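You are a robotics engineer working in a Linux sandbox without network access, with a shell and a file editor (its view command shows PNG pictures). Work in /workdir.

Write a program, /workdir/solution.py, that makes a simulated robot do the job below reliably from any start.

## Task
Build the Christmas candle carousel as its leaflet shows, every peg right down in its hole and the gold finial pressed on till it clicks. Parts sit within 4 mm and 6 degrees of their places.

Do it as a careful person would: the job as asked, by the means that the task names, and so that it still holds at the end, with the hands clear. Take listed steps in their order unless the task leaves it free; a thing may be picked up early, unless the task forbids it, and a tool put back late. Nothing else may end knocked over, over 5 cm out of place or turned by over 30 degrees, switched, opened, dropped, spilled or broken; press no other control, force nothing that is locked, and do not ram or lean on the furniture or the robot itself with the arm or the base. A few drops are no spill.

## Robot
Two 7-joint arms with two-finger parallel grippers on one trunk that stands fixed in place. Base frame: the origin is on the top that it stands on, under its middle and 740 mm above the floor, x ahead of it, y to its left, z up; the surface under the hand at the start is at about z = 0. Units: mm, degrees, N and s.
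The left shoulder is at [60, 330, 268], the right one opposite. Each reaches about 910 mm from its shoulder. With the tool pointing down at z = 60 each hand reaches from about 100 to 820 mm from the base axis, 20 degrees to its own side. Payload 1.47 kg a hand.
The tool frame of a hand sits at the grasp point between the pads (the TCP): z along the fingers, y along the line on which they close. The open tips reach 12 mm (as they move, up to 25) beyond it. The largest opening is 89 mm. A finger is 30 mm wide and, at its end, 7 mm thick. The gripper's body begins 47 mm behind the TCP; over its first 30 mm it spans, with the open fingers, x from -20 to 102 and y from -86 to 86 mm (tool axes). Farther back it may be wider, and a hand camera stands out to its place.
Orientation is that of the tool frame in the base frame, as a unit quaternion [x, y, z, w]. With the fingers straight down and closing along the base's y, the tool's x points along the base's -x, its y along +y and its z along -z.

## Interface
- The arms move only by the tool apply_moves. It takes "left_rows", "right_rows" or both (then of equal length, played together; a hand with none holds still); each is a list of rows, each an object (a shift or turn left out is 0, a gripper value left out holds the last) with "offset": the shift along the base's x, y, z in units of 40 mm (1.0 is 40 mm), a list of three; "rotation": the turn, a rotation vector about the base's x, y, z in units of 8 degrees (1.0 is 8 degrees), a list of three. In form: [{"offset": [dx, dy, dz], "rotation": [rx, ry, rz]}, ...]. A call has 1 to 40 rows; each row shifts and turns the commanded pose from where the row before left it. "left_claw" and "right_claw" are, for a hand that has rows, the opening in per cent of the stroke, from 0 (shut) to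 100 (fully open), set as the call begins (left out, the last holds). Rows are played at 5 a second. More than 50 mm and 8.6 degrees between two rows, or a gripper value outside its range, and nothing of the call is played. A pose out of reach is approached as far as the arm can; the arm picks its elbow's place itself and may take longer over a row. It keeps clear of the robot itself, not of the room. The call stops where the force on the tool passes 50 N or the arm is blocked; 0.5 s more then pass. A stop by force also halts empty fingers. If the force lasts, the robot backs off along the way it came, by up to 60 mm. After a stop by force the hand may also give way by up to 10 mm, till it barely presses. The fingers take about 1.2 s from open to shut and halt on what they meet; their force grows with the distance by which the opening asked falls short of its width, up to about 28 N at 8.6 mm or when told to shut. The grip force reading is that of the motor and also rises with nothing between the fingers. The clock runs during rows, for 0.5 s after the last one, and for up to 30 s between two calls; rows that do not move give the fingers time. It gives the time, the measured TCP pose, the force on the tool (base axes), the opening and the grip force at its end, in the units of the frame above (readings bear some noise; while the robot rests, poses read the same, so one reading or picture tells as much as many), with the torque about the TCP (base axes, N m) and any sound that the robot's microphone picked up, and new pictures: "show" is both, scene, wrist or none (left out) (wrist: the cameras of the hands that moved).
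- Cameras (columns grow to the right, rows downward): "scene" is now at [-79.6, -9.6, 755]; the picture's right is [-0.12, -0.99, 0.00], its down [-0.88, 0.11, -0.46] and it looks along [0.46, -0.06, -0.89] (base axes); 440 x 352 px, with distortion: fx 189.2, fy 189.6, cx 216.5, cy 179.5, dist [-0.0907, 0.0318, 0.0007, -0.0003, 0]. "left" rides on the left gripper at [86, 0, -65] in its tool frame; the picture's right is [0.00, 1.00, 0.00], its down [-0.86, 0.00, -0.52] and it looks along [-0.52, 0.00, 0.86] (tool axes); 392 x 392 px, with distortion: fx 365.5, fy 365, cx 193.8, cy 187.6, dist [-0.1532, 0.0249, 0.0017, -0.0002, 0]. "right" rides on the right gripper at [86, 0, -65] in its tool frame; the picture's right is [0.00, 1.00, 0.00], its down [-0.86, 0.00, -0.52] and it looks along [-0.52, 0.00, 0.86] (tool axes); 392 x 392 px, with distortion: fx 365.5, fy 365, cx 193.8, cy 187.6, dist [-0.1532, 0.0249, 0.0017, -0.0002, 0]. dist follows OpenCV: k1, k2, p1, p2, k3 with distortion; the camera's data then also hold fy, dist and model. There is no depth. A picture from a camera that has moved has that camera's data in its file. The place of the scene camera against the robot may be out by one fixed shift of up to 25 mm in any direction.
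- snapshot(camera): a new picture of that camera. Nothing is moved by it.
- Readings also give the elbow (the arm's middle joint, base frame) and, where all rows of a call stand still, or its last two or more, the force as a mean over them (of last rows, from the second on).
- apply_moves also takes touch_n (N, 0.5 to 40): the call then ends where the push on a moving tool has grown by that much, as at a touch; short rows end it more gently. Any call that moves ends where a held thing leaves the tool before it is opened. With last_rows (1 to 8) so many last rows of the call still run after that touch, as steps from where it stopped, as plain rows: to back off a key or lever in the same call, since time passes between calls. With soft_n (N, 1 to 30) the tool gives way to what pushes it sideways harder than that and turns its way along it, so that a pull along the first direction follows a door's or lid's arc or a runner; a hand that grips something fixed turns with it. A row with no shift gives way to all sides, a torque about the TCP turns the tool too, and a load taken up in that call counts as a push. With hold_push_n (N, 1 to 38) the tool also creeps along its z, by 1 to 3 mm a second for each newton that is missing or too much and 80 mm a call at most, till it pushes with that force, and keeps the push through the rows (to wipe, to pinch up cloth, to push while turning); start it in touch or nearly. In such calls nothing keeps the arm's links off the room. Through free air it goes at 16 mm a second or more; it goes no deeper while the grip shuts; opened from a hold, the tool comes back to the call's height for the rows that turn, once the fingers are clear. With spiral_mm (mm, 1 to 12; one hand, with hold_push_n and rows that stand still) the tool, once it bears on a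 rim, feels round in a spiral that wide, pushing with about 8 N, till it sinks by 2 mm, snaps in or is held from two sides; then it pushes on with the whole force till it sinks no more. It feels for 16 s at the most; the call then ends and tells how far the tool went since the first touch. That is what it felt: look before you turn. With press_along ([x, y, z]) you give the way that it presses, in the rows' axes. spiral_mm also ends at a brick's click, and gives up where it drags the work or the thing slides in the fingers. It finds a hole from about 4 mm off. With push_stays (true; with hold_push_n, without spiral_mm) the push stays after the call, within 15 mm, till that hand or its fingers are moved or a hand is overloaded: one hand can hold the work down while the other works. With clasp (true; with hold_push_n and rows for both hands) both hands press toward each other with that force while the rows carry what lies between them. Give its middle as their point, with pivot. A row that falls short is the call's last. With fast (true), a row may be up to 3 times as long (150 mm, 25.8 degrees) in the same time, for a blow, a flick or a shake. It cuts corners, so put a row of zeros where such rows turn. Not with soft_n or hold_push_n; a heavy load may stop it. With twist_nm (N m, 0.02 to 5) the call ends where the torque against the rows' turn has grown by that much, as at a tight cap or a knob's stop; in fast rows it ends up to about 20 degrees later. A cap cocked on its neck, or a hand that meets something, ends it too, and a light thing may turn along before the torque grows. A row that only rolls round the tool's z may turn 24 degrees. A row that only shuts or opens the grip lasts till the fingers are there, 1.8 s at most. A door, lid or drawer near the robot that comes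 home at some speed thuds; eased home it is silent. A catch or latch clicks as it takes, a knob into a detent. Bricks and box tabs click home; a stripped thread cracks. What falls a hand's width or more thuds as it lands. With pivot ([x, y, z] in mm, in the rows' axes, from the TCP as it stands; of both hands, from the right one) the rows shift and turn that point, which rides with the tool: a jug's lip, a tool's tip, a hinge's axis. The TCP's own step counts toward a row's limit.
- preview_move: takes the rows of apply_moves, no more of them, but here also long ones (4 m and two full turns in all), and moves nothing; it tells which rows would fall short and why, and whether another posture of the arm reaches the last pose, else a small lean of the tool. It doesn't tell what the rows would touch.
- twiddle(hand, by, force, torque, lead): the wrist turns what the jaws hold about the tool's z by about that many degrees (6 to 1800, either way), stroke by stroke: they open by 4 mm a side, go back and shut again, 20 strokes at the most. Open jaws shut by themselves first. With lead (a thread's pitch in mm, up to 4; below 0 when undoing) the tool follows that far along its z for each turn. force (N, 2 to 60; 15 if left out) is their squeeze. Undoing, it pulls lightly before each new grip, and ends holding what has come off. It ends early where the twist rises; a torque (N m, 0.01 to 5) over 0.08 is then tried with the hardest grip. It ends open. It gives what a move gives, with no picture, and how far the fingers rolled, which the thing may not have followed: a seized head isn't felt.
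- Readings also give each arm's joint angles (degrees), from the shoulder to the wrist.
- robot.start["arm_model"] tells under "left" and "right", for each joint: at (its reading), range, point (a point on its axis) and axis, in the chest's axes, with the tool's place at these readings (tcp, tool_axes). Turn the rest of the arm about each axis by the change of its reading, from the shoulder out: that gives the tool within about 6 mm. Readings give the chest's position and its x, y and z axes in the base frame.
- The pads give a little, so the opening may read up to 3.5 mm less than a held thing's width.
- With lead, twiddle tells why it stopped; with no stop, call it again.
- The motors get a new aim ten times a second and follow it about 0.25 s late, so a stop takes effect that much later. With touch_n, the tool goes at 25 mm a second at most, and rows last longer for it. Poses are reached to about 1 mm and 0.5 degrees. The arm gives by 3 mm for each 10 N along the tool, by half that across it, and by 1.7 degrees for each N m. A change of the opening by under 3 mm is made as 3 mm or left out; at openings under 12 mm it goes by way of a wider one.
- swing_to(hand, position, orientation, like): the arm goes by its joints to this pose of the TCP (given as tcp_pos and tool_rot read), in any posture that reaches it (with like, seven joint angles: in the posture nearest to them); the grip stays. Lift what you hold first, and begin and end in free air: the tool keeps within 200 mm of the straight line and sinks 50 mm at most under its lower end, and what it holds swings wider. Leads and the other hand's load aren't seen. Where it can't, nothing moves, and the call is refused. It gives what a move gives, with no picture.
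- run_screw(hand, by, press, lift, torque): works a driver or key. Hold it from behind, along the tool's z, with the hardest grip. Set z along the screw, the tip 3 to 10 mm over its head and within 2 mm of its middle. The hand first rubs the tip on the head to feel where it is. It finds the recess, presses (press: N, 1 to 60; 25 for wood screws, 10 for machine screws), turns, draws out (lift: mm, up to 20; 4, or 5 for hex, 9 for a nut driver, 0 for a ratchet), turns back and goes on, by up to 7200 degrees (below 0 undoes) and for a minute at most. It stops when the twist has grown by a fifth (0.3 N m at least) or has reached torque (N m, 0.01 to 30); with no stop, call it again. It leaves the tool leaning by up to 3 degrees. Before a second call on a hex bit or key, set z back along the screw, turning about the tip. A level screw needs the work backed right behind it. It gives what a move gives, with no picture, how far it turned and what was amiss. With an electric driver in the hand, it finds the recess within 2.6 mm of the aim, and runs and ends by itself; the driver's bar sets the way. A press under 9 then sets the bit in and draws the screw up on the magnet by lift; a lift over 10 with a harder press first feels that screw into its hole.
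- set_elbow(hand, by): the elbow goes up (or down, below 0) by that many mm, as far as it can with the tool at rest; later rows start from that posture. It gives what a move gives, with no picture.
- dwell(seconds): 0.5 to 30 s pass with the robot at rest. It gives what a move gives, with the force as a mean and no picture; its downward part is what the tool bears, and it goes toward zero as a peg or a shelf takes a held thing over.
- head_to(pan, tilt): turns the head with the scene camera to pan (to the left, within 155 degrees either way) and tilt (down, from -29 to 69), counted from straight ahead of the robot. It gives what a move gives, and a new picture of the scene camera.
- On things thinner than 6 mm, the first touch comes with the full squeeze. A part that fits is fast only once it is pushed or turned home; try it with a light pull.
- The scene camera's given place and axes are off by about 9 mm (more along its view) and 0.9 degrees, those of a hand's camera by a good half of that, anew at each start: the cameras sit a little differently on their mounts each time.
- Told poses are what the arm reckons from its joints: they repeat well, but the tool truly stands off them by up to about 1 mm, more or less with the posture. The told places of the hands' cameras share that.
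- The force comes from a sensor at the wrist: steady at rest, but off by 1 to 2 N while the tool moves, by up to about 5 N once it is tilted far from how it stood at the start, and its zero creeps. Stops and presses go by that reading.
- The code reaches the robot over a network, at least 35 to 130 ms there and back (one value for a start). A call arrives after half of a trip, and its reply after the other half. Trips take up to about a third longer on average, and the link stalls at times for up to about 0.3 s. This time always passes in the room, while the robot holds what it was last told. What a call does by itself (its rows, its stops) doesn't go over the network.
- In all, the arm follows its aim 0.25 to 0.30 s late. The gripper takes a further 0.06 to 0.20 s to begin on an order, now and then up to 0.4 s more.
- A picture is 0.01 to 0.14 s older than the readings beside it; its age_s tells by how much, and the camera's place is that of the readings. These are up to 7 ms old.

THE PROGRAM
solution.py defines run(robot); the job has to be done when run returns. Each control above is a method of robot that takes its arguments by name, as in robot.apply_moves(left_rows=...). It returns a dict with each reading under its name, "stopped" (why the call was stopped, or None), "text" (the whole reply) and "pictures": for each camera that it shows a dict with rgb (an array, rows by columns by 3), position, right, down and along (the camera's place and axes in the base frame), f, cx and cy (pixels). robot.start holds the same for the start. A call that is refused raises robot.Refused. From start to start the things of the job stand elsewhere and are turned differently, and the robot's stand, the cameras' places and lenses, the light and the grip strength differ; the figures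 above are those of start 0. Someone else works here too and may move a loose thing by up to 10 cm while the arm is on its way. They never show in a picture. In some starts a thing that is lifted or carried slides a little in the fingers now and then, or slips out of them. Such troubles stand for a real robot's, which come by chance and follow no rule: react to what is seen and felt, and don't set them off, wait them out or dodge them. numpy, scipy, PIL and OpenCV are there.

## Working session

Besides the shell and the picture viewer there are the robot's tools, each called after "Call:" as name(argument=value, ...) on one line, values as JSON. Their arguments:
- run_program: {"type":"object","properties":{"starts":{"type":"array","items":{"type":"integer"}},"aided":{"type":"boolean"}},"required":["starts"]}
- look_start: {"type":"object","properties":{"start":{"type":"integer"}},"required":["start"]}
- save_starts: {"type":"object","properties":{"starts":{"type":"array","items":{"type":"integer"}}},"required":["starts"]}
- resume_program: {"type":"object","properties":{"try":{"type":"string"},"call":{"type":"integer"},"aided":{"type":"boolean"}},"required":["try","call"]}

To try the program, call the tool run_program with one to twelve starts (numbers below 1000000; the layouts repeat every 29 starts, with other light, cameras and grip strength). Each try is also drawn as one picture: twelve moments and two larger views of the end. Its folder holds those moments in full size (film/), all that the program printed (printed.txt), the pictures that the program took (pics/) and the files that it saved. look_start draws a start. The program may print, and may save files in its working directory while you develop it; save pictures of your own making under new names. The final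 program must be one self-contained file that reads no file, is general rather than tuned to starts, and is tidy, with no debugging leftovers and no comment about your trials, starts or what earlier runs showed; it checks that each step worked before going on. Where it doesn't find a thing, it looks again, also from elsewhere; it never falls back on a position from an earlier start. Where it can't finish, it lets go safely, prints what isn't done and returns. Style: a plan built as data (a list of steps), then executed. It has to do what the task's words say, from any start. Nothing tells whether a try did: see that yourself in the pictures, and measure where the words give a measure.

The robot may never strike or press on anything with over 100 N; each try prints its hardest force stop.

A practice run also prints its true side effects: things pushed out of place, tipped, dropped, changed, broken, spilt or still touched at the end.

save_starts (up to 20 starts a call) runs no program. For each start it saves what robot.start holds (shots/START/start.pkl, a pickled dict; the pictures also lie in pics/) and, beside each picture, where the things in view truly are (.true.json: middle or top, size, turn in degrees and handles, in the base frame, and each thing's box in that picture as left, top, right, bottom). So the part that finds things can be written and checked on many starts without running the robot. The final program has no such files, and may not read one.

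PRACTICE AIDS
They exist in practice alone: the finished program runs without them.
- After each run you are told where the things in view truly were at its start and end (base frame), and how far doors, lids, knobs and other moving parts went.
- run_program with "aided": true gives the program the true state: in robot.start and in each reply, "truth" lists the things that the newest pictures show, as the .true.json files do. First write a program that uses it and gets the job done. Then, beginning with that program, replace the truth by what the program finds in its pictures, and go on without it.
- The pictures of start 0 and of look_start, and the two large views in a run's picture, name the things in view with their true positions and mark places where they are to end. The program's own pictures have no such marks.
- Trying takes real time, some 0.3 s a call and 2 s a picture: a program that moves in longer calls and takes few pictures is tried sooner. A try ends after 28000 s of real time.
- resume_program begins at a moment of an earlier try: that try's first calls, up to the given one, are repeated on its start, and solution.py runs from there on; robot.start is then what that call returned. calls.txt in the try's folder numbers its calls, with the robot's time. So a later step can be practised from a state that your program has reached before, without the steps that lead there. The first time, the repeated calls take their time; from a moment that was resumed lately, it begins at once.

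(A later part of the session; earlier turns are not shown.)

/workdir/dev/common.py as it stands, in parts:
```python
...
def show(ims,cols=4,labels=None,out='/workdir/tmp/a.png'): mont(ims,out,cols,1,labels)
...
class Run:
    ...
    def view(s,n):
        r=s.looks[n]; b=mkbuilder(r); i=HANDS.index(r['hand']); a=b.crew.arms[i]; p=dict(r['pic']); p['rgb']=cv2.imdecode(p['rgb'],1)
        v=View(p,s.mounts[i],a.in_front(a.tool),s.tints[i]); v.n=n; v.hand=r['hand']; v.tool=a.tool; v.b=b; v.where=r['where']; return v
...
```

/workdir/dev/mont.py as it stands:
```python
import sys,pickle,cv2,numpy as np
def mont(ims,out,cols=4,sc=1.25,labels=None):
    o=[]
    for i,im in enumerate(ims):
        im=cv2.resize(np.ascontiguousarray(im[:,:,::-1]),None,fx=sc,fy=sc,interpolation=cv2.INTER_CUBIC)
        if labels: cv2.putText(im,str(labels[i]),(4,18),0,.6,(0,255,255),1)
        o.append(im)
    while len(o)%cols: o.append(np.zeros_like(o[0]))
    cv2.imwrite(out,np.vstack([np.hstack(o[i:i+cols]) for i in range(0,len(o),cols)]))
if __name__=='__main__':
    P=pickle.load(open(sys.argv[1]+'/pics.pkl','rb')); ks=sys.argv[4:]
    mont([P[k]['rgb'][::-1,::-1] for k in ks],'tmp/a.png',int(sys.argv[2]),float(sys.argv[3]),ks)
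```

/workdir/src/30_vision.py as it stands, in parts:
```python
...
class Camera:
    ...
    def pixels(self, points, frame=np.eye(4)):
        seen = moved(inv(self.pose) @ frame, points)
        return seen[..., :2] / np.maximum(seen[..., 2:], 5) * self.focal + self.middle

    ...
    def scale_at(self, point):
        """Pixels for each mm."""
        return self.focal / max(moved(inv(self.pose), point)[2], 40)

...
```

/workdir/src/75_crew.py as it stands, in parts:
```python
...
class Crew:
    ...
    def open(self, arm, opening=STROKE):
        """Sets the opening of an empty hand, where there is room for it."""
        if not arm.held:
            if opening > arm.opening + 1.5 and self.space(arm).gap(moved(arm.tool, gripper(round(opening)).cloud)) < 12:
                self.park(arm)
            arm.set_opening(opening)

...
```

Call:
run_program(starts=[40,29,30,31,32,35,42,45,46,48], aided=true)

```text
start 40: the program ran to its end; ended at 1151 s after 1199 calls; force stops 0; side effects: none; picture: runs/022_start40/film.png
truly, at the start (base frame, mm): carousel base middle [349.0, 159.0, 21.0], turned -88.0 degrees; round turntable middle [54.0, 601.0, 17.0], turned -74.0 degrees; toadstool middle [222.0, -153.0, 25.0], turned -53.0 degrees; fir tree middle [151.0, 204.0, 32.0], turned 175.0 degrees; fir tree middle [569.0, -71.0, 32.0], turned 70.0 degrees; turned pillar middle [209.0, -11.0, 79.0], turned -93.0 degrees; turned pillar middle [279.0, -15.0, 79.0], turned -93.0 degrees; turned pillar middle [349.0, -18.0, 79.0], turned -93.0 degrees; candle middle [337.0, -70.0, 46.0], turned -93.0 degrees; candle middle [387.0, -72.0, 46.0], turned -93.0 degrees; candle middle [437.0, -75.0, 46.0], turned -93.0 degrees; three-cornered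 crown middle [389.0, -250.0, 13.0], turned 50.0 degrees; long spindle middle [419.0, -22.0, 95.0], turned -93.0 degrees; fan vane middle [521.0, 675.0, 8.0], turned -39.0 degrees; fan vane middle [427.0, 528.0, 28.0], turned 2.0 degrees; fan vane middle [428.0, 474.0, 28.0], turned 2.0 degrees
truly, at the end (base frame, mm): carousel base middle [349.0, 159.0, 21.0], turned -88.0 degrees; round turntable middle [124.0, 607.0, 31.0], turned -73.0 degrees; toadstool middle [222.0, -153.0, 25.0], turned -53.0 degrees; fir tree middle [151.0, 204.0, 32.0], turned 175.0 degrees; fir tree middle [569.0, -71.0, 32.0], turned 70.0 degrees; turned pillar middle [209.0, -11.0, 79.0], turned -93.0 degrees; turned pillar middle [279.0, -15.0, 79.0], turned -93.0 degrees; turned pillar middle [349.0, -18.0, 79.0], turned -93.0 degrees; candle middle [337.0, -70.0, 46.0], turned -93.0 degrees; candle middle [387.0, -72.0, 46.0], turned -93.0 degrees; candle middle [437.0, -75.0, 46.0], turned -93.0 degrees; three-cornered crown middle [389.0, -250.0, 13.0], turned 50.0 degrees; long spindle middle [419.0, -22.0, 95.0], turned -93.0 degrees; fan hub middle [186.0, 640.0, 12.0], turned 104.0 degrees; fan vane middle [521.0, 675.0, 8.0], turned -39.0 degrees; fan vane middle [427.0, 528.0, 28.0], turned 2.0 degrees
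the turntable slipped out of the left hand
the turntable wasn't where it had been
the fingers didn't get round the turntable
the turntable wasn't where it had been
the turntable wasn't where it had been
the turntable wasn't where it had been
the turntable wasn't where it had been
the turntable wasn't where it had been
the turntable wasn't where it had been
the turntable wasn't where it had been
the turntable wasn't where it had been
the fingers didn't get round the turntable
the turntable wasn't where it had been
the turntable wasn't where it had been
the turntable wasn't where it had been
not done: setting 1 x turntable on the base, setting 2 x fir tree on the turntable, setting 1 x toadstool on the turntable, lining up the turntable, clearing the ground round the base, clearing the ground round the base, setting 3 x pillar on the base, setting 3 x candle on the base, setting 1 x crown on the base, setting 1 x spindle on the crown, setting 1 x hub on the spindle, setting 1 x finial on the hub, pressing the finial home, setting 6 x vane on the hub, lining up the hub, the last check

start 29: the program ran to its end; ended at 2352 s after 2131 calls; force stops 0; side effects: none; picture: runs/022_start29/film.png
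truly, at the start (base frame, mm): carousel base middle [311.0, -123.0, 21.0], turned -91.0 degrees; round turntable middle [184.0, 81.0, 17.0], turned -72.0 degrees; toadstool middle [146.0, -92.0, 25.0], turned -112.0 degrees; fir tree middle [177.0, -278.0, 32.0], turned -31.0 degrees; fir tree middle [577.0, -220.0, 32.0], turned 21.0 degrees; turned pillar middle [252.0, -271.0, 79.0], turned -89.0 degrees; turned pillar middle [322.0, -269.0, 79.0], turned -89.0 degrees; turned pillar middle [392.0, -267.0, 79.0], turned -89.0 degrees; candle middle [383.0, -320.0, 46.0], turned -89.0 degrees; candle middle [433.0, -319.0, 46.0], turned -89.0 degrees; candle middle [483.0, -317.0, 46.0], turned -89.0 degrees; three-cornered crown middle [519.0, -474.0, 13.0], turned 149.0 degrees; long spindle middle [462.0, -266.0, 95.0], turned -89.0 degrees; fan hub middle [255.0, 213.0, 12.0], turned 169.0 degrees; fan vane middle [314.0, 371.0, 8.0], turned -107.0 degrees; fan vane middle [419.0, 239.0, 28.0], turned 0.0 degrees
truly, at the end (base frame, mm): carousel base middle [311.0, -123.0, 21.0], turned -91.0 degrees; round turntable middle [311.0, -123.0, 47.0], turned -90.0 degrees; fir tree middle [274.0, -122.0, 64.0], turned 38.0 degrees; turned pillar middle [273.0, -55.0, 84.0], turned -89.0 degrees; turned pillar middle [271.0, -190.0, 84.0], turned -92.0 degrees; candle middle [225.0, -122.0, 51.0], turned -91.0 degrees; candle middle [355.0, -48.0, 51.0], turned -75.0 degrees; three-cornered crown middle [301.0, -139.0, 154.0], turned 149.0 degrees; long spindle middle [461.0, -220.0, 96.0], turned -66.0 degrees; fan hub middle [255.0, 213.0, 12.0], turned 169.0 degrees; fan vane middle [314.0, 371.0, 8.0], turned -107.0 degrees; fan vane middle [419.0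, 239.0, 28.0], turned 0.0 degrees; fan vane middle [420.0, 185.0, 28.0], turned 0.0 degrees; fan vane middle [116.0, 201.0, 8.0], turned 163.0 degrees; fan vane middle [420.0, 77.0, 28.0], turned 0.0 degrees; fan vane middle [321.0, -519.0, 8.0], turned 148.0 degrees
the spindle slipped out of the right hand
the spindle wasn't where it had been
no hand has room for the next move
no hand has room for the next move
no hand has room for the next move
the spindle wasn't where it had been
no spindle is to be seen
no hand has room for the next move
no hand has room for the next move
the spindle wasn't where it had been
no hand has room for the next move
no hand has room for the next move
the spindle wasn't where it had been
no hand has room for the next move
not done: setting 1 x spindle on the crown, setting 1 x hub on the spindle, setting 1 x finial on the hub, pressing the finial home, setting 6 x vane on the hub, lining up the hub, the last check

start 30: the program ran to its end; ended at 1912 s after 1777 calls; force stops 0; side effects: none; picture: runs/022_start30/film.png
truly, at the start (base frame, mm): carousel base middle [312.0, 173.0, 21.0], turned -93.0 degrees; round turntable middle [265.0, 355.0, 17.0], turned -88.0 degrees; toadstool middle [132.0, 80.0, 25.0], turned -38.0 degrees; fir tree middle [552.0, 123.0, 32.0], turned 144.0 degrees; fir tree middle [554.0, -1.0, 12.0], turned 112.0 degrees; turned pillar middle [236.0, 1.0, 79.0], turned -98.0 degrees; turned pillar middle [306.0, -8.0, 79.0], turned -98.0 degrees; turned pillar middle [375.0, -17.0, 79.0], turned -98.0 degrees; candle middle [358.0, -67.0, 46.0], turned -98.0 degrees; candle middle [408.0, -74.0, 46.0], turned -98.0 degrees; candle middle [457.0, -81.0, 46.0], turned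 -98.0 degrees; three-cornered crown middle [325.0, -253.0, 13.0], turned 59.0 degrees; long spindle middle [444.0, -27.0, 95.0], turned -98.0 degrees; fan vane middle [437.0, 689.0, 8.0], turned 155.0 degrees; fan vane middle [416.0, 432.0, 28.0], turned -3.0 degrees; fan vane middle [413.0, 378.0, 28.0], turned -3.0 degrees
truly, at the end (base frame, mm): carousel base middle [312.0, 173.0, 21.0], turned -93.0 degrees; round turntable middle [312.0, 173.0, 47.0], turned -93.0 degrees; toadstool middle [332.0, 204.0, 57.0], turned -34.0 degrees; fir tree middle [329.0, 140.0, 64.0], turned 143.0 degrees; fir tree middle [275.0, 175.0, 64.0], turned 117.0 degrees; turned pillar middle [270.0, 107.0, 84.0], turned -93.0 degrees; turned pillar middle [390.0, 169.0, 84.0], turned -93.0 degrees; turned pillar middle [276.0, 242.0, 84.0], turned -93.0 degrees; candle middle [226.0, 177.0, 51.0], turned -93.0 degrees; candle middle [352.0, 96.0, 51.0], turned -33.0 degrees; three-cornered crown middle [304.0, 190.0, 154.0], turned 27.0 degrees; long spindle middle [313.0, 173.0, 135.0], turned -79.0 degrees; fan hub middle [314.0, 173.0, 202.0], turned 27.0 degrees; fan vane middle [254.0, 142.0, 216.0], turned -153.0 degrees; fan vane middle [311.0, 105.0, 215.0], turned -93.0 degrees; fan vane middle [375.0, 204.0, 213.0], turned 27.0 degrees
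the turntable slipped out of the left hand
the fir tree slipped out of the left hand
the spindle slipped out of the left hand
the carousel is built

start 31: the program ran to its end; ended at 1568 s after 1480 calls; force stops 0; side effects: none; picture: runs/022_start31/film.png
truly, at the start (base frame, mm): carousel base middle [313.0, 123.0, 21.0], turned -83.0 degrees; round turntable middle [211.0, 322.0, 17.0], turned -74.0 degrees; toadstool middle [106.0, 227.0, 25.0], turned -88.0 degrees; fir tree middle [442.0, -168.0, 32.0], turned 80.0 degrees; fir tree middle [132.0, 32.0, 32.0], turned 139.0 degrees; turned pillar middle [124.0, -83.0, 79.0], turned -86.0 degrees; turned pillar middle [194.0, -78.0, 79.0], turned -86.0 degrees; turned pillar middle [263.0, -74.0, 79.0], turned -86.0 degrees; candle middle [257.0, -126.0, 46.0], turned -86.0 degrees; candle middle [307.0, -123.0, 46.0], turned -86.0 degrees; candle middle [357.0, -120.0, 46.0], turned -86.0 degrees; three-cornered crown middle [235.0, -281.0, 13.0], turned 94.0 degrees; long spindle middle [333.0, -69.0, 95.0], turned -86.0 degrees; fan vane middle [342.0, 637.0, 8.0], turned -30.0 degrees; fan vane middle [375.0, 492.0, 28.0], turned 6.0 degrees; fan vane middle [269.0, 505.0, 8.0], turned 80.0 degrees
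truly, at the end (base frame, mm): carousel base middle [313.0, 123.0, 21.0], turned -83.0 degrees; round turntable middle [313.0, 123.0, 47.0], turned -84.0 degrees; toadstool middle [328.0, 157.0, 57.0], turned -143.0 degrees; fir tree middle [277.0, 119.0, 64.0], turned 85.0 degrees; fir tree middle [335.0, 93.0, 64.0], turned 123.0 degrees; turned pillar middle [266.0, 186.0, 84.0], turned -83.0 degrees; turned pillar middle [282.0, 51.0, 84.0], turned -83.0 degrees; candle middle [347.0, 202.0, 51.0], turned -84.0 degrees; candle middle [365.0, 54.0, 51.0], turned -113.0 degrees; candle middle [228.0, 113.0, 51.0], turned -143.0 degrees; three-cornered crown middle [302.0, 139.0, 154.0], turned 37.0 degrees; long spindle middle [314.0, 124.0, 135.0], turned -83.0 degrees; fan hub middle [314.0, 124.0, 202.0], turned 37.0 degrees; fan vane middle [322.0, 56.0, 215.0], turned -83.0 degrees; fan vane middle [377.0, 97.0, 214.0], turned -23.0 degrees; fan vane middle [368.0, 165.0, 214.0], turned 37.0 degrees
the toadstool slipped out of the left hand
the candle slipped out of the right hand
the carousel is built

start 32: the program ran to its end; ended at 2237 s after 1857 calls; force stops 0; side effects: none; picture: runs/022_start32/film.png
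truly, at the start (base frame, mm): carousel base middle [316.0, -43.0, 21.0], turned -89.0 degrees; round turntable middle [269.0, 200.0, 17.0], turned -87.0 degrees; toadstool middle [486.0, -128.0, 25.0], turned 99.0 degrees; fir tree middle [183.0, -198.0, 32.0], turned -12.0 degrees; fir tree middle [492.0, -324.0, 32.0], turned -48.0 degrees; turned pillar middle [265.0, -209.0, 79.0], turned -88.0 degrees; turned pillar middle [335.0, -206.0, 79.0], turned -88.0 degrees; turned pillar middle [405.0, -203.0, 79.0], turned -88.0 degrees; candle middle [397.0, -256.0, 46.0], turned -88.0 degrees; candle middle [447.0, -254.0, 46.0], turned -88.0 degrees; candle middle [497.0, -252.0, 46.0], turned -88.0 degrees; three-cornered crown middle [357.0, -406.0, 13.0], turned -78.0 degrees; long spindle middle [475.0, -200.0, 95.0], turned -88.0 degrees; fan hub middle [252.0, 319.0, 12.0], turned 75.0 degrees; fan vane middle [208.0, 448.0, 8.0], turned -59.0 degrees; fan vane middle [457.0, 454.0, 8.0], turned 70.0 degrees
truly, at the end (base frame, mm): carousel base middle [316.0, -43.0, 21.0], turned -89.0 degrees; round turntable middle [316.0, -43.0, 47.0], turned -87.0 degrees; toadstool middle [336.0, -74.0, 57.0], turned 99.0 degrees; fir tree middle [279.0, -44.0, 64.0], turned -11.0 degrees; fir tree middle [333.0, -10.0, 64.0], turned -46.0 degrees; turned pillar middle [275.0, 24.0, 84.0], turned -87.0 degrees; turned pillar middle [394.0, -41.0, 84.0], turned -87.0 degrees; turned pillar middle [278.0, -111.0, 84.0], turned -88.0 degrees; candle middle [386.0, -228.0, 61.0], turned -85.0 degrees; candle middle [357.0, 33.0, 51.0], turned -88.0 degrees; candle middle [361.0, -116.0, 51.0], turned -58.0 degrees; three-cornered crown middle [518.0, -468.0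, 13.0], turned -120.0 degrees; long spindle middle [475.0, -200.0, 95.0], turned -87.0 degrees; fan hub middle [252.0, 319.0, 12.0], turned 75.0 degrees; fan vane middle [208.0, 448.0, 8.0], turned -59.0 degrees; fan vane middle [457.0, 454.0, 8.0], turned 70.0 degrees
the candle slipped out of the right hand
no hand has room for the next move
no hand has room for the next move
no hand has room for the next move
no hand has room for the next move
no hand has room for the next move
no hand has room for the next move
no hand has room for the next move
no hand has room for the next move
no hand has room for the next move
no hand has room for the next move
no hand has room for the next move
no hand has room for the next move
no hand has room for the next move
not done: setting 3 x candle on the base, setting 1 x crown on the base, setting 1 x spindle on the crown, setting 1 x hub on the spindle, setting 1 x finial on the hub, pressing the finial home, setting 6 x vane on the hub, lining up the hub, the last check

start 35: the program ran to its end; ended at 2180 s after 1606 calls; force stops 0; side effects: none; picture: runs/022_start35/film.png
truly, at the start (base frame, mm): carousel base middle [316.0, -138.0, 21.0], turned -87.0 degrees; round turntable middle [275.0, 50.0, 17.0], turned -86.0 degrees; toadstool middle [154.0, -39.0, 25.0], turned 107.0 degrees; fir tree middle [157.0, -282.0, 32.0], turned -25.0 degrees; fir tree middle [560.0, -257.0, 32.0], turned -114.0 degrees; turned pillar middle [247.0, -288.0, 79.0], turned -90.0 degrees; turned pillar middle [317.0, -288.0, 79.0], turned -90.0 degrees; turned pillar middle [387.0, -289.0, 79.0], turned -90.0 degrees; candle middle [377.0, -341.0, 46.0], turned -90.0 degrees; candle middle [427.0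, -341.0, 46.0], turned -90.0 degrees; candle middle [477.0, -341.0, 46.0], turned -90.0 degrees; three-cornered crown middle [356.0, -526.0, 13.0], turned 58.0 degrees; long spindle middle [457.0, -289.0, 95.0], turned -90.0 degrees; fan hub middle [267.0, 222.0, 12.0], turned 55.0 degrees; fan vane middle [384.0, 372.0, 13.0], turned -66.0 degrees; fan vane middle [417.0, 251.0, 28.0], turned 0.0 degrees
truly, at the end (base frame, mm): carousel base middle [316.0, -138.0, 21.0], turned -87.0 degrees; round turntable middle [316.0, -138.0, 47.0], turned -87.0 degrees; toadstool middle [154.0, -39.0, 25.0], turned 107.0 degrees; fir tree middle [162.0, -337.0, 12.0], turned 37.0 degrees; fir tree middle [333.0, -105.0, 64.0], turned -107.0 degrees; turned pillar middle [247.0, -288.0, 79.0], turned -90.0 degrees; turned pillar middle [317.0, -288.0, 79.0], turned -90.0 degrees; turned pillar middle [387.0, -289.0, 79.0], turned -90.0 degrees; candle middle [377.0, -341.0, 46.0], turned -90.0 degrees; candle middle [427.0, -341.0, 46.0], turned -90.0 degrees; candle middle [477.0, -341.0, 46.0], turned -90.0 degrees; three-cornered crown middle [356.0, -526.0, 13.0], turned 58.0 degrees; long spindle middle [457.0, -289.0, 95.0], turned -90.0 degrees; fan hub middle [267.0, 222.0, 12.0], turned 55.0 degrees; fan vane middle [384.0, 372.0, 13.0], turned -66.0 degrees; fan vane middle [417.0, 251.0, 28.0], turned 0.0 degrees
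the fingers didn't shut on the turntable
the turntable wasn't where it had been
the fir tree slipped out of the left hand
no hand has room for the next move
no hand has room for the next move
no hand has room for the next move
no hand has room for the next move
no hand has room for the next move
no hand has room for the next move
no hand has room for the next move
no hand has room for the next move
no hand has room for the next move
no hand has room for the next move
no hand has room for the next move
no hand has room for the next move
no hand has room for the next move
no hand has room for the next move
no hand has room for the next move
not done: setting 2 x fir tree on the turntable, setting 1 x toadstool on the turntable, lining up the turntable, clearing the ground round the base, clearing the ground round the base, setting 3 x pillar on the base, setting 3 x candle on the base, setting 1 x crown on the base, setting 1 x spindle on the crown, setting 1 x hub on the spindle, setting 1 x finial on the hub, pressing the finial home, setting 6 x vane on the hub, lining up the hub, the last check

start 42: the program ran to its end; ended at 2148 s after 1947 calls; force stops 0; side effects: none; picture: runs/022_start42/film.png
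truly, at the start (base frame, mm): carousel base middle [330.0, -125.0, 21.0], turned -90.0 degrees; round turntable middle [272.0, 56.0, 17.0], turned 0.0 degrees; toadstool middle [180.0, -402.0, 25.0], turned -162.0 degrees; fir tree middle [236.0, -428.0, 32.0], turned -1.0 degrees; fir tree middle [471.0, -215.0, 32.0], turned -95.0 degrees; turned pillar middle [298.0, -314.0, 79.0], turned -82.0 degrees; turned pillar middle [368.0, -304.0, 79.0], turned -82.0 degrees; turned pillar middle [437.0, -293.0, 79.0], turned -82.0 degrees; candle middle [435.0, -346.0, 46.0], turned -82.0 degrees; candle middle [484.0, -339.0, 46.0], turned -82.0 degrees; candle middle [533.0, -332.0, 46.0], turned -82.0 degrees; three-cornered crown middle [350.0, -555.0, 13.0], turned -173.0 degrees; long spindle middle [506.0, -283.0, 95.0], turned -82.0 degrees; fan hub middle [285.0, 194.0, 12.0], turned 14.0 degrees; fan vane middle [157.0, 3.0, 8.0], turned 53.0 degrees; fan vane middle [503.0, 394.0, 8.0], turned -40.0 degrees
truly, at the end (base frame, mm): carousel base middle [330.0, -125.0, 21.0], turned -90.0 degrees; round turntable middle [330.0, -126.0, 47.0], turned 29.0 degrees; fir tree middle [293.0, -125.0, 64.0], turned 118.0 degrees; turned pillar middle [291.0, -193.0, 84.0], turned 168.0 degrees; turned pillar middle [291.0, -57.0, 84.0], turned -76.0 degrees; candle middle [243.0, -125.0, 51.0], turned -74.0 degrees; candle middle [373.0, -51.0, 51.0], turned -90.0 degrees; three-cornered crown middle [320.0, -142.0, 154.0], turned 150.0 degrees; fan hub middle [330.0, -124.0, 202.0], turned 30.0 degrees; fan vane middle [330.0, -56.0, 213.0], turned 90.0 degrees; fan vane middle [389.0, -158.0, 215.0], turned -30.0 degrees; fan vane middle [389.0, -90.0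, 214.0], turned 30.0 degrees; fan vane middle [271.0, -90.0, 214.0], turned 150.0 degrees; fan vane middle [331.0, -192.0, 215.0], turned -90.0 degrees; fan vane middle [271.0, -158.0, 215.0], turned -150.0 degrees; finial middle [330.0, -124.0, 236.0], turned -67.0 degrees
the fir tree slipped out of the right hand
the left arm found no free way
the left arm found no free way
an arm found no way back to its rest
the pillar slipped out of the right hand
the carousel looks wrong after setting the vane
the carousel is built

start 45: the program ran to its end; ended at 1430 s after 1314 calls; force stops 0; side effects: none; picture: runs/022_start45/film.png
truly, at the start (base frame, mm): carousel base middle [335.0, -132.0, 21.0], turned -85.0 degrees; round turntable middle [138.0, 95.0, 17.0], turned 24.0 degrees; fir tree middle [177.0, -241.0, 32.0], turned 145.0 degrees; fir tree middle [245.0, -433.0, 32.0], turned -24.0 degrees; turned pillar middle [250.0, -284.0, 79.0], turned -90.0 degrees; turned pillar middle [320.0, -284.0, 79.0], turned -90.0 degrees; turned pillar middle [390.0, -284.0, 79.0], turned -90.0 degrees; candle middle [380.0, -336.0, 46.0], turned -90.0 degrees; candle middle [430.0, -336.0, 46.0], turned -90.0 degrees; candle middle [480.0, -336.0, 46.0], turned -90.0 degrees; three-cornered crown middle [420.0, -479.0, 13.0], turned 7.0 degrees; long spindle middle [460.0, -284.0, 95.0], turned -90.0 degrees; fan hub middle [269.0, 133.0, 12.0], turned 130.0 degrees; fan vane middle [446.0, 412.0, 7.0], turned 35.0 degrees; fan vane middle [206.0, 328.0, 8.0], turned 131.0 degrees; fan vane middle [308.0, 243.0, 8.0], turned -106.0 degrees
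truly, at the end (base frame, mm): carousel base middle [335.0, -132.0, 21.0], turned -85.0 degrees; round turntable middle [335.0, -132.0, 47.0], turned 33.0 degrees; toadstool middle [298.0, -134.0, 57.0], turned 74.0 degrees; fir tree middle [351.0, -99.0, 64.0], turned 136.0 degrees; fir tree middle [355.0, -163.0, 64.0], turned -34.0 degrees; turned pillar middle [290.0, -67.0, 84.0], turned 131.0 degrees; turned pillar middle [412.0, -125.0, 84.0], turned -86.0 degrees; turned pillar middle [302.0, -202.0, 84.0], turned -85.0 degrees; candle middle [372.0, -54.0, 51.0], turned -55.0 degrees; candle middle [249.0, -138.0, 51.0], turned -55.0 degrees; candle middle [384.0, -203.0, 51.0], turned -85.0 degrees; three-cornered crown middle [395.0, -384.0, 30.0], turned -6.0 degrees; long spindle middle [461.0, -283.0, 95.0], turned -89.0 degrees; fan hub middle [269.0, 133.0, 12.0], turned 130.0 degrees; fan vane middle [446.0, 412.0, 7.0], turned 35.0 degrees; fan vane middle [206.0, 328.0, 8.0], turned 131.0 degrees
the vane slipped out of the right hand
the pillar slipped out of the right hand
the crown slipped out of the right hand
the fingers didn't get round the crown
the crown wasn't where it had been
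the fingers didn't get round the crown
the crown wasn't where it had been
the fingers didn't get round the crown
the crown wasn't where it had been
the fingers didn't get round the crown
the fingers didn't get round the crown
the fingers didn't get round the crown
the fingers didn't get round the crown
the crown wasn't where it had been
the crown wasn't where it had been
the fingers didn't get round the crown
the crown wasn't where it had been
the fingers didn't get round the crown
not done: setting 1 x crown on the base, setting 1 x spindle on the crown, setting 1 x hub on the spindle, setting 1 x finial on the hub, pressing the finial home, setting 6 x vane on the hub, lining up the hub, the last check

start 46: the program ran to its end; ended at 1598 s after 1516 calls; force stops 0; side effects: none; picture: runs/022_start46/film.png
truly, at the start (base frame, mm): carousel base middle [321.0, -129.0, 21.0], turned -87.0 degrees; round turntable middle [145.0, 57.0, 17.0], turned -180.0 degrees; toadstool middle [214.0, -399.0, 25.0], turned 119.0 degrees; fir tree middle [476.0, -150.0, 32.0], turned -122.0 degrees; fir tree middle [158.0, -146.0, 32.0], turned 161.0 degrees; turned pillar middle [260.0, -282.0, 79.0], turned -88.0 degrees; turned pillar middle [330.0, -280.0, 79.0], turned -88.0 degrees; turned pillar middle [400.0, -278.0, 79.0], turned -88.0 degrees; candle middle [391.0, -330.0, 46.0], turned -88.0 degrees; candle middle [441.0, -329.0, 46.0], turned -88.0 degrees; candle middle [491.0, -327.0, 46.0], turned -88.0 degrees; three-cornered crown middle [480.0, -489.0, 13.0], turned -174.0 degrees; long spindle middle [470.0, -276.0, 95.0], turned -88.0 degrees; fan hub middle [276.0, 226.0, 12.0], turned -58.0 degrees; fan vane middle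 [399.0, 378.0, 8.0], turned 11.0 degrees; fan vane middle [430.0, 240.0, 28.0], turned 4.0 degrees
truly, at the end (base frame, mm): carousel base middle [321.0, -129.0, 21.0], turned -87.0 degrees; round turntable middle [321.0, -129.0, 47.0], turned 154.0 degrees; toadstool middle [283.0, -131.0, 57.0], turned 121.0 degrees; fir tree middle [341.0, -160.0, 64.0], turned -119.0 degrees; turned pillar middle [278.0, -63.0, 84.0], turned -85.0 degrees; turned pillar middle [399.0, -125.0, 84.0], turned -88.0 degrees; turned pillar middle [285.0, -198.0, 84.0], turned -112.0 degrees; candle middle [360.0, -52.0, 51.0], turned -57.0 degrees; candle middle [235.0, -133.0, 51.0], turned 18.0 degrees; candle middle [368.0, -201.0, 51.0], turned -57.0 degrees; three-cornered crown middle [312.0, -146.0, 154.0], turned 153.0 degrees; fan hub middle [321.0, -127.0, 202.0], turned -28.0 degrees; fan vane middle [261.0, -96.0, 214.0], turned 152.0 degrees; fan vane middle [318.0, -59.0, 214.0], turned 92.0 degrees; fan vane middle [324.0, -195.0, 215.0], turned -88.0 degrees; fan vane middle [379.0, -91.0, 214.0], turned 32.0 degrees
the fingers didn't shut on the turntable
the turntable wasn't where it had been
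the pillar slipped out of the right hand
the hub slipped out of the right hand
the carousel is built

start 48: the program ran to its end; ended at 1882 s after 1726 calls; force stops 0; side effects: none; picture: runs/022_start48/film.png
truly, at the start (base frame, mm): carousel base middle [361.0, -175.0, 21.0], turned -85.0 degrees; round turntable middle [138.0, -11.0, 17.0], turned 162.0 degrees; fir tree middle [165.0, -121.0, 32.0], turned -71.0 degrees; turned pillar middle [347.0, -368.0, 79.0], turned -90.0 degrees; turned pillar middle [417.0, -368.0, 79.0], turned -90.0 degrees; candle middle [407.0, -420.0, 46.0], turned -90.0 degrees; candle middle [457.0, -419.0, 46.0], turned -90.0 degrees; candle middle [507.0, -419.0, 46.0], turned -90.0 degrees; three-cornered crown middle [362.0, -592.0, 13.0], turned -62.0 degrees; long spindle middle [487.0, -367.0, 95.0], turned -90.0 degrees; fan hub middle [103.0, 206.0, 12.0], turned -138.0 degrees; fan vane middle [398.0, 252.0, 28.0], turned -2.0 degrees; fan vane middle [396.0, 198.0, 28.0], turned -2.0 degrees; fan vane middle [394.0, 144.0, 28.0], turned -2.0 degrees; fan vane middle [275.0, 328.0, 8.0], turned 151.0 degrees; fan vane middle [390.0, 36.0, 28.0], turned -2.0 degrees
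truly, at the end (base frame, mm): carousel base middle [361.0, -175.0, 21.0], turned -85.0 degrees; round turntable middle [361.0, -175.0, 47.0], turned 155.0 degrees; fir tree middle [324.0, -178.0, 64.0], turned -100.0 degrees; turned pillar middle [329.0, -246.0, 84.0], turned -84.0 degrees; turned pillar middle [316.0, -111.0, 84.0], turned -84.0 degrees; candle middle [396.0, -97.0, 51.0], turned -70.0 degrees; candle middle [275.0, -183.0, 51.0], turned -54.0 degrees; three-cornered crown middle [381.0, -173.0, 154.0], turned -85.0 degrees; fan hub middle [362.0, -173.0, 202.0], turned -144.0 degrees; fan vane middle [307.0, -212.0, 216.0], turned -144.0 degrees; fan vane middle [356.0, -105.0, 213.0], turned 96.0 degrees; fan vane middle [418.0, -133.0, 213.0], turned 36.0 degrees; fan vane middle [301.0, -144.0, 215.0], turned 156.0 degrees; fan vane middle [425.0, -200.0, 214.0], turned -24.0 degrees; fan vane middle [369.0, -240.0, 215.0], turned -84.0 degrees; finial middle [363.0, -172.0, 236.0], turned 112.0 degrees
the fir tree slipped out of the right hand
the right arm found no free way
the carousel looks wrong after setting the pillar
the candle slipped out of the right hand
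the carousel is built
```

```bash
cd /workdir
cd dev; for s in 40 29 32 35 45; do echo "== $s"; grep -E "INJECT|found (turntable|spindle|candle|crown|fir tree)|look .*inspect" ../runs/022_start$s/log.txt | awk '/INJECT drop|slipped/{f=1} f||'"$s"'==40' | sed -E 's/ +/ /g; s/(look [0-9]+).*/\1/' | awk 'NR>'$([ $s = 40 ] && echo 9 || echo 0) | head -9 | cut -c1-100; done
```

```text
== 40
[76 176s] found turntable 0.4 [127.7 609.3 0.6 47.7 -0.4 0.1]
[79 194s] look 29
[82 200s] look 30
[106 247s] found turntable 0.55 [126.6 609.1 0.7 47.2 -0.8 -0.2]
[117 278s] look 42
[120 284s] look 43
[143 328s] found turntable 0.43 [126.9 609.4 0.3 48. -0.5 0.3]
[146 347s] look 54
[149 353s] look 55
== 29
[423 820s] INJECT drop spindle [ 462.4 -267.4 171.6 0.3 0.1 -0.4]
[452 876s] found spindle 0.49 [ 265.1 -337.5 20.5 89.3 87.5 88.6]
[455 893s] look 102
[458 901s] look 103
[466 916s] found spindle 0.6 [ 331. -336.6 19.3 94.4 82. 93.9]
[469 929s] look 107
[471 935s] look 108
[479 982s] found spindle 0.55 [ 330.4 -337.1 20.1 97.9 82.2 97.5]
[481 991s] look 112
== 32
[322 638s] INJECT drop candle [ 386.5 -227.6 66.3 2.9 0.2 -0.3]
[332 658s] found candle 0.71 [ 331.4 -275.9 18.9 87.7 84.4 85.2]
[335 672s] look 77
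[338 680s] look 78
[347 728s] found candle 0.78 [ 515.8 -274.4 19.1 176. 73.7 81.8]
[364 769s] look 83
[366 776s] look 84
[366 776s] found crown 0.83 [ 510.1 -456.9 -0.2 30.2 -0.2 -0.1]
[370 785s] look 85
== 35
== 45
[241 511s] INJECT drop pillar [ 263.7 -257.6 65.7 -0. -0. 0. ]
[252 538s] look 58
[256 545s] look 59
[459 930s] INJECT drop crown [ 398.3 -400.8 59. 6.6 -0.5 0.1]
[471 951s] found crown 0.58 [ 397.6 -401.1 0.7 124.1 -0.6 -0.5]
[482 976s] look 101
[484 983s] look 102
[496 1006s] found crown 0.6 [ 397.6 -400.9 1.1 124.2 -0.5 -0.5]
[506 1032s] look 108
```

```bash
cd /workdir/dev && for s in 40 29 32 35 45; do echo -n "$s: "; awk '/TROUBLE.*slipped/{f++} f' ../runs/022_start$s/log.txt | grep -E "  look [0-9]+.*recover/relocate/look_round" | awk '{printf "%s ",$4}'; echo; done; cat > t34.py <<'E'
from common import *
def crop(run,n,p,h=110,size=250):
    v=Run(run).view(n); c=v.pixels(np.array(p,float)); h=h*v.scale_at(np.array(p,float)); sc=-size/2/h
    A=np.array([[sc,0,size/2-sc*c[0]],[0,sc,size/2-sc*c[1]]])
    return (255*(cv2.warpAffine(v.image,A,(size,size),flags=cv2.INTER_CUBIC).clip(0,255)/255)**.8).astype(np.uint8)
import re
ims=[];lab=[]
for s,p,k in ((40,(124,607,31),0),(29,(461,-220,96),0),(32,(386,-228,61),0),(45,(395,-384,30),-1)):
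    L=open(f'/workdir/runs/022_start{s}/log.txt').read()
    ns=[int(m) for m in re.findall(r'  look (\d+) \w+ recover/relocate/look_round',L)]
    ns=ns[:3] if k==0 else ns[-3:]
    for n in ns: ims.append(crop(f'022_start{s}',n,p)); lab.append(f'{s}:{n}')
show(ims,6,lab)
E
python3 t34.py
```

```text
40: 19 20 21 
29: 91 92 93 
32: 74 75 76 
35: 38 39 40 
45: 46 47 48 55 56 57 97 98 99 
```

View /workdir/tmp/a.png

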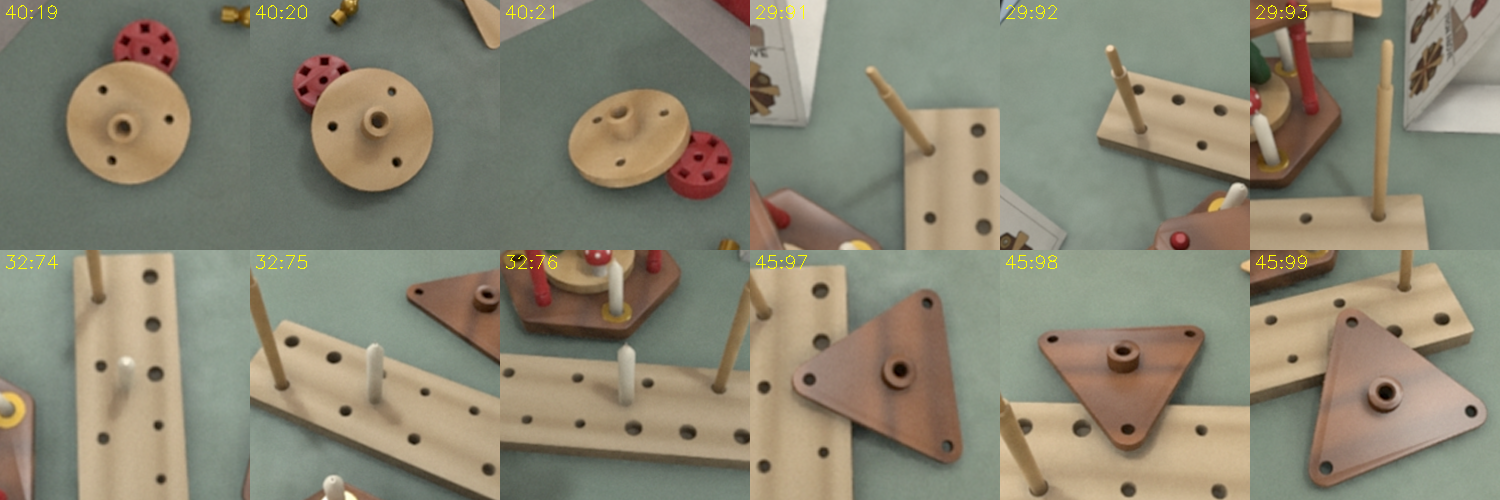

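```bash
cd /workdir && sed -n 1,147p src/30_vision.py; sed -n 1,110p src/20_shapes.py | grep -v '^$'
```

```text
# ---------------------------------------------------------------- pictures

OPPONENT = np.array([(0.3, 0.3, 0.3), (1.0, -1.0, 0.0), (0.0, 0.7, -0.7)], np.float32)


class Camera:
    """A pinhole camera at a told pose. The mount corrects that pose; the things in front ride with the hand."""

    def __init__(self, told, mount=np.eye(4), in_front=(), focal=365.0, size=(392, 392)):
        self.told, self.mount, self.in_front = told, mount, list(in_front)
        self.focal, self.size, self.middle = focal, np.array(size), np.array(size) / 2
        self.valid = np.pad(np.ones(self.size[::-1] - 2, bool), 1)

    @property
    def pose(self):
        return self.told @ self.mount

    def pixels(self, points, frame=np.eye(4)):
        seen = moved(inv(self.pose) @ frame, points)
        return seen[..., :2] / np.maximum(seen[..., 2:], 5) * self.focal + self.middle

    def point_at(self, pixel, height):
        """Where the sight line through a pixel meets a level plane."""
        camera = self.pose
        ray = camera[:3, :3] @ np.r_[(pixel - self.middle) / self.focal, 1]
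        return camera[:3, 3] + ray * (height - camera[2, 3]) / min(ray[2], -0.05)

    def scale_at(self, point):
        """Pixels for each mm."""
        return self.focal / max(moved(inv(self.pose), point)[2], 40)

    def shows(self, points, things):
        """Which points lie in the picture and are hidden by none of the things."""
        camera = self.pose
        column, row = np.clip(self.pixels(points).round().astype(int), 0, self.size - 1).T
        shown = self.valid[row, column] & ((points - camera[:3, 3]) @ camera[:3, 2] > 30)
        rays = unit(points - camera[:3, 3])
        for thing in [*things, *self.in_front]:
            towards = thing.centre - camera[:3, 3]
            near = np.flatnonzero(shown & (towards @ towards - (rays @ towards) ** 2 < thing.shape.radius ** 2))
            if len(near):
                inside = inv(thing.pose)
                eye, ends = moved(inside, camera[:3, 3]), moved(inside, points[near])
                for solid in thing.shape.solids:
                    shown[near[solid.crossed(eye, ends)]] = False
        return shown

    def silhouettes(self, shape, frame):
        """For each solid, which of its points make its outline, and their pixels."""
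        found = []
        for flat in np.split(self.pixels(shape.points, frame), shape.splits):
            corners = cv2.convexHull(flat.astype(np.float32), returnPoints=False)[:, 0]
            found.append((corners, flat[corners]))
        return found


class View(Camera):
    """A picture, straightened to that of a pinhole camera."""

    def __init__(self, picture, mount, in_front=(), tint=None):
        rgb = np.asarray(picture["rgb"], np.float32)
        axes = Rotation.from_matrix(np.array([picture[key] for key in ("right", "down", "along")]).T).as_matrix()
        super().__init__(pose(picture["position"], axes), mount, in_front, picture["f"], np.add(rgb.shape[1::-1], 48))
        lens = np.array([(self.focal, 0, picture["cx"]), (0, picture.get("fy", self.focal), picture["cy"]), (0, 0, 1)])
        pinhole = np.array([(self.focal, 0, self.middle[0]), (0, self.focal, self.middle[1]), (0, 0, 1)])
        columns, rows = cv2.initUndistortRectifyMap(
            lens, np.array(picture.get("dist", np.zeros(5)), float), None, pinhole, self.size, cv2.CV_32FC1)
        self.image = cv2.remap(rgb, columns, rows, cv2.INTER_CUBIC, borderMode=cv2.BORDER_REPLICATE)
        self.valid &= (columns > 3) & (columns < rgb.shape[1] - 4) & (rows > 3) & (rows < rgb.shape[0] - 4)
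        self.tint = mat_tint(self) if tint is None else tint


def sampled(image, pixels):
    pixels = np.float32(pixels)
    return cv2.remap(image, pixels[..., 0], pixels[..., 1], cv2.INTER_LINEAR, borderMode=cv2.BORDER_REPLICATE)


def outward(loop):
    """The outward normals of a closed line's sides."""
    sides = np.roll(loop, -1, axis=0) - loop
    normals = unit(sides[:, ::-1] * (1, -1))
    return normals * np.sign((normals * (loop - loop.mean(0))).sum())


def along_loop(view, frame, loop, spacing):
    """Points of a closed line at even steps in the picture, and its outward normals there."""
    flat = view.pixels(loop, frame)
    lengths = norm(np.roll(flat, -1, axis=0) - flat, axis=1) + 1e-9
    starts = np.r_[0, np.cumsum(lengths)]
    count = int(np.clip(starts[-1] / spacing, 8, 160))
    at = (np.arange(count) + 0.5) * starts[-1] / count
    side = np.searchsorted(starts, at) - 1
    share = ((at - starts[side]) / lengths[side])[:, None]
    return moved(frame, loop[side] * (1 - share) + np.roll(loop, -1, axis=0)[side] * share), outward(flat)[side]


def outline(view, shape, frame, others):
    """Where the picture should show edges of the thing: points in space and normals in the picture."""
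    points, normals = [], []
    eye = moved(inv(frame), view.pose[:3, 3])
    for mark in shape.marks:
        if (eye[2] - mark.level) * mark.facing > 0.2 * norm(eye):
            at, away = along_loop(view, frame, prism(mark.flat, mark.level), 1.5 if mark.hole else 3.0)
            points.append(at)
            normals.append(-away if mark.hole else away)
    marked = cKDTree(view.pixels(np.vstack(points))) if points else None
    silhouettes = view.silhouettes(shape, frame)
    sides = [(outward(flat), flat) for _, flat in silhouettes]
    for solid, (corners, _) in zip(shape.solids, silhouettes):
        at, away = along_loop(view, frame, solid.points[corners], 2.5)
        flat = view.pixels(at)
        keep = marked.query(flat)[0] > 4 if marked else np.ones(len(at), bool)
        for neighbour, (facing, corner) in zip(shape.solids, sides):
            if neighbour is not solid and neighbour.colour == solid.colour:
                keep &= ((flat + away) @ facing.T - (facing * corner).sum(1)).max(1) > 0.5
        points.append(at[keep])
        normals.append(away[keep])
    points, normals = np.vstack(points), np.vstack(normals)
    keep = view.shows(points, [Thing(shape, frame), *others])
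    return points[keep], normals[keep]


class Trace:
    """A thing's outline in a camera, and by how many pixels it moves as the thing moves about the hinge."""

    def __init__(self, camera, thing, others, hinge):
        points, self.normals = outline(camera, thing.shape, thing.pose, others)
        seen = moved(inv(camera.pose), points)
        pull = np.c_[self.normals, -(self.normals * seen[:, :2]).sum(1) / seen[:, 2]] * camera.focal / seen[:, 2:]
        pull = pull @ camera.pose[:3, :3].T @ hinge[:3, :3]
        self.pixels, self.count = camera.pixels(points), len(points)
        self.slope = np.c_[pull, np.radians(np.cross(moved(inv(hinge), points), pull)), np.ones(self.count)]
        self.slack = 0.7 + 0.25 * camera.focal / seen[:, 2]
        self.weight = 60 / max(self.count, 60)

    @property
    def information(self):
        return (self.slope.T * self.weight / self.slack ** 2) @ self.slope


def doubt(traces):
    """The variance that a fit to all these traces would leave in the place and the lean of their thing."""
    variance = np.diag(inv(np.diag([0.1] * 6 + [10]) + sum(trace.information for trace in traces)))
    return variance @ (1, 1, 0.5, 0.1, 0.1, 0, 0)

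# ---------------------------------------------------------------- shapes
def circle(radius, centre=(0, 0), corners=24):
    angles = np.arange(corners) * 2 * np.pi / corners
    return centre + radius * np.c_[np.cos(angles), np.sin(angles)]
def oblong(x0, x1, y0, y1):
    return np.array([(x0, y0), (x1, y0), (x1, y1), (x0, y1)], float)
def rounded(centres, radius):
    points = np.vstack([circle(radius, centre) for centre in centres])
    return points[ConvexHull(points).vertices]
def prism(flat, *levels):
    return np.vstack([np.c_[flat, np.full(len(flat), float(z))] for z in levels])
def box(x0, x1, y0, y1, z0, z1):
    return prism(oblong(x0, x1, y0, y1), z0, z1)
def lathe(*profile, corners=24):
    """A convex body of revolution from (height, radius) pairs."""
    return np.vstack([prism(circle(radius, corners=corners), z) for z, radius in profile])
class Solid:
    """A convex piece of a thing."""
    def __init__(self, colour, points):
        hull = ConvexHull(points)
        self.colour = colour
        self.points = points[hull.vertices]
        self.triangles = points[hull.simplices]
        self.planes = np.unique(hull.equations.round(4), axis=0)
        self.bounds = np.array([points.min(0), points.max(0)])
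        self.centre = self.bounds.mean(0)
        self.radius = norm(points - self.centre, axis=1).max()
    def surface(self, step):
        """Points all over the surface, about a step apart."""
        found = [self.points]
        for a, b, c in self.triangles:
            u, v = (np.linspace(0, 1, int(2 * norm(end - a) / step) + 2) for end in (b, c))
            u, v = (grid.reshape(-1, 1) for grid in np.meshgrid(u, v))
            found.append(a + u * (b - a) + np.minimum(v, 1 - u) * (c - a))
        found = np.vstack(found)
        found = found[np.argsort(-norm((found - self.centre) / np.ptp(self.bounds, axis=0), axis=1))]
        return found[np.unique(np.round(found / step), axis=0, return_index=True)[1]]
    def depth_of(self, points):
        """How far the points lie outside; below zero inside."""
        return (points @ self.planes[:, :3].T + self.planes[:, 3]).max(1)
    def crossed(self, eye, points):
        """Which of the sight lines from the eye to the points pass through the piece."""
        start = self.planes[:, :3] @ eye + self.planes[:, 3] + 0.25
        rate = (points - eye) @ self.planes[:, :3].T + 1e-9
        at = -start / rate
        return np.where(rate < 0, at, 0).max(1) < np.where(rate > 0, at, 1).min(1)
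@dataclass(eq=False)
class Mark:
    """A flat closed line on a face: the rim of a hole, or else of the face."""
    flat: np.ndarray
    level: float
    hole: bool = True
    facing: int = 1
class Shape:
    """A kind of thing, upright with its foot at the origin. It repeats every period degrees (0: round)."""
    def __init__(self, name, period, solids, marks=(), step=4.0):
        self.name, self.period, self.solids, self.marks, self.step = name, period, solids, marks, step
        self.colour = solids[0].colour
        self.points = np.vstack([solid.points for solid in solids])
        self.splits = np.cumsum([len(solid.points) for solid in solids])[:-1]
        self.centre = (self.points.min(0) + self.points.max(0)) / 2
        self.radius = norm(self.points - self.centre, axis=1).max()
    @cached_property
    def cloud(self):
        return np.vstack([solid.surface(self.step) for solid in self.solids])
    def standing(self, attitude):
        """The attitude, raised till the shape just touches the plane z = 0."""
        return shift(z=-moved(attitude, self.points)[:, 2].min()) @ attitude
    def resting(self, attitude, weight=None):
        """The pose on the plane z = 0 on the face that lies under the weight in this attitude."""
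        planes = ConvexHull(self.points).equations
        weight = self.centre if weight is None else np.array(weight)
        down = planes[np.argmax(planes[:, :3] @ attitude[2, :3] / (planes[:, :3] @ weight + planes[:, 3])), :3]
        settle = Rotation.align_vectors([-UP], [attitude[:3, :3] @ down])[0]
        return self.standing(pose(axes=settle.as_matrix()) @ attitude)
@dataclass(eq=False)
class Thing:
    shape: Shape
    pose: np.ndarray
    home: object = None
    merit: float = 0.0
```

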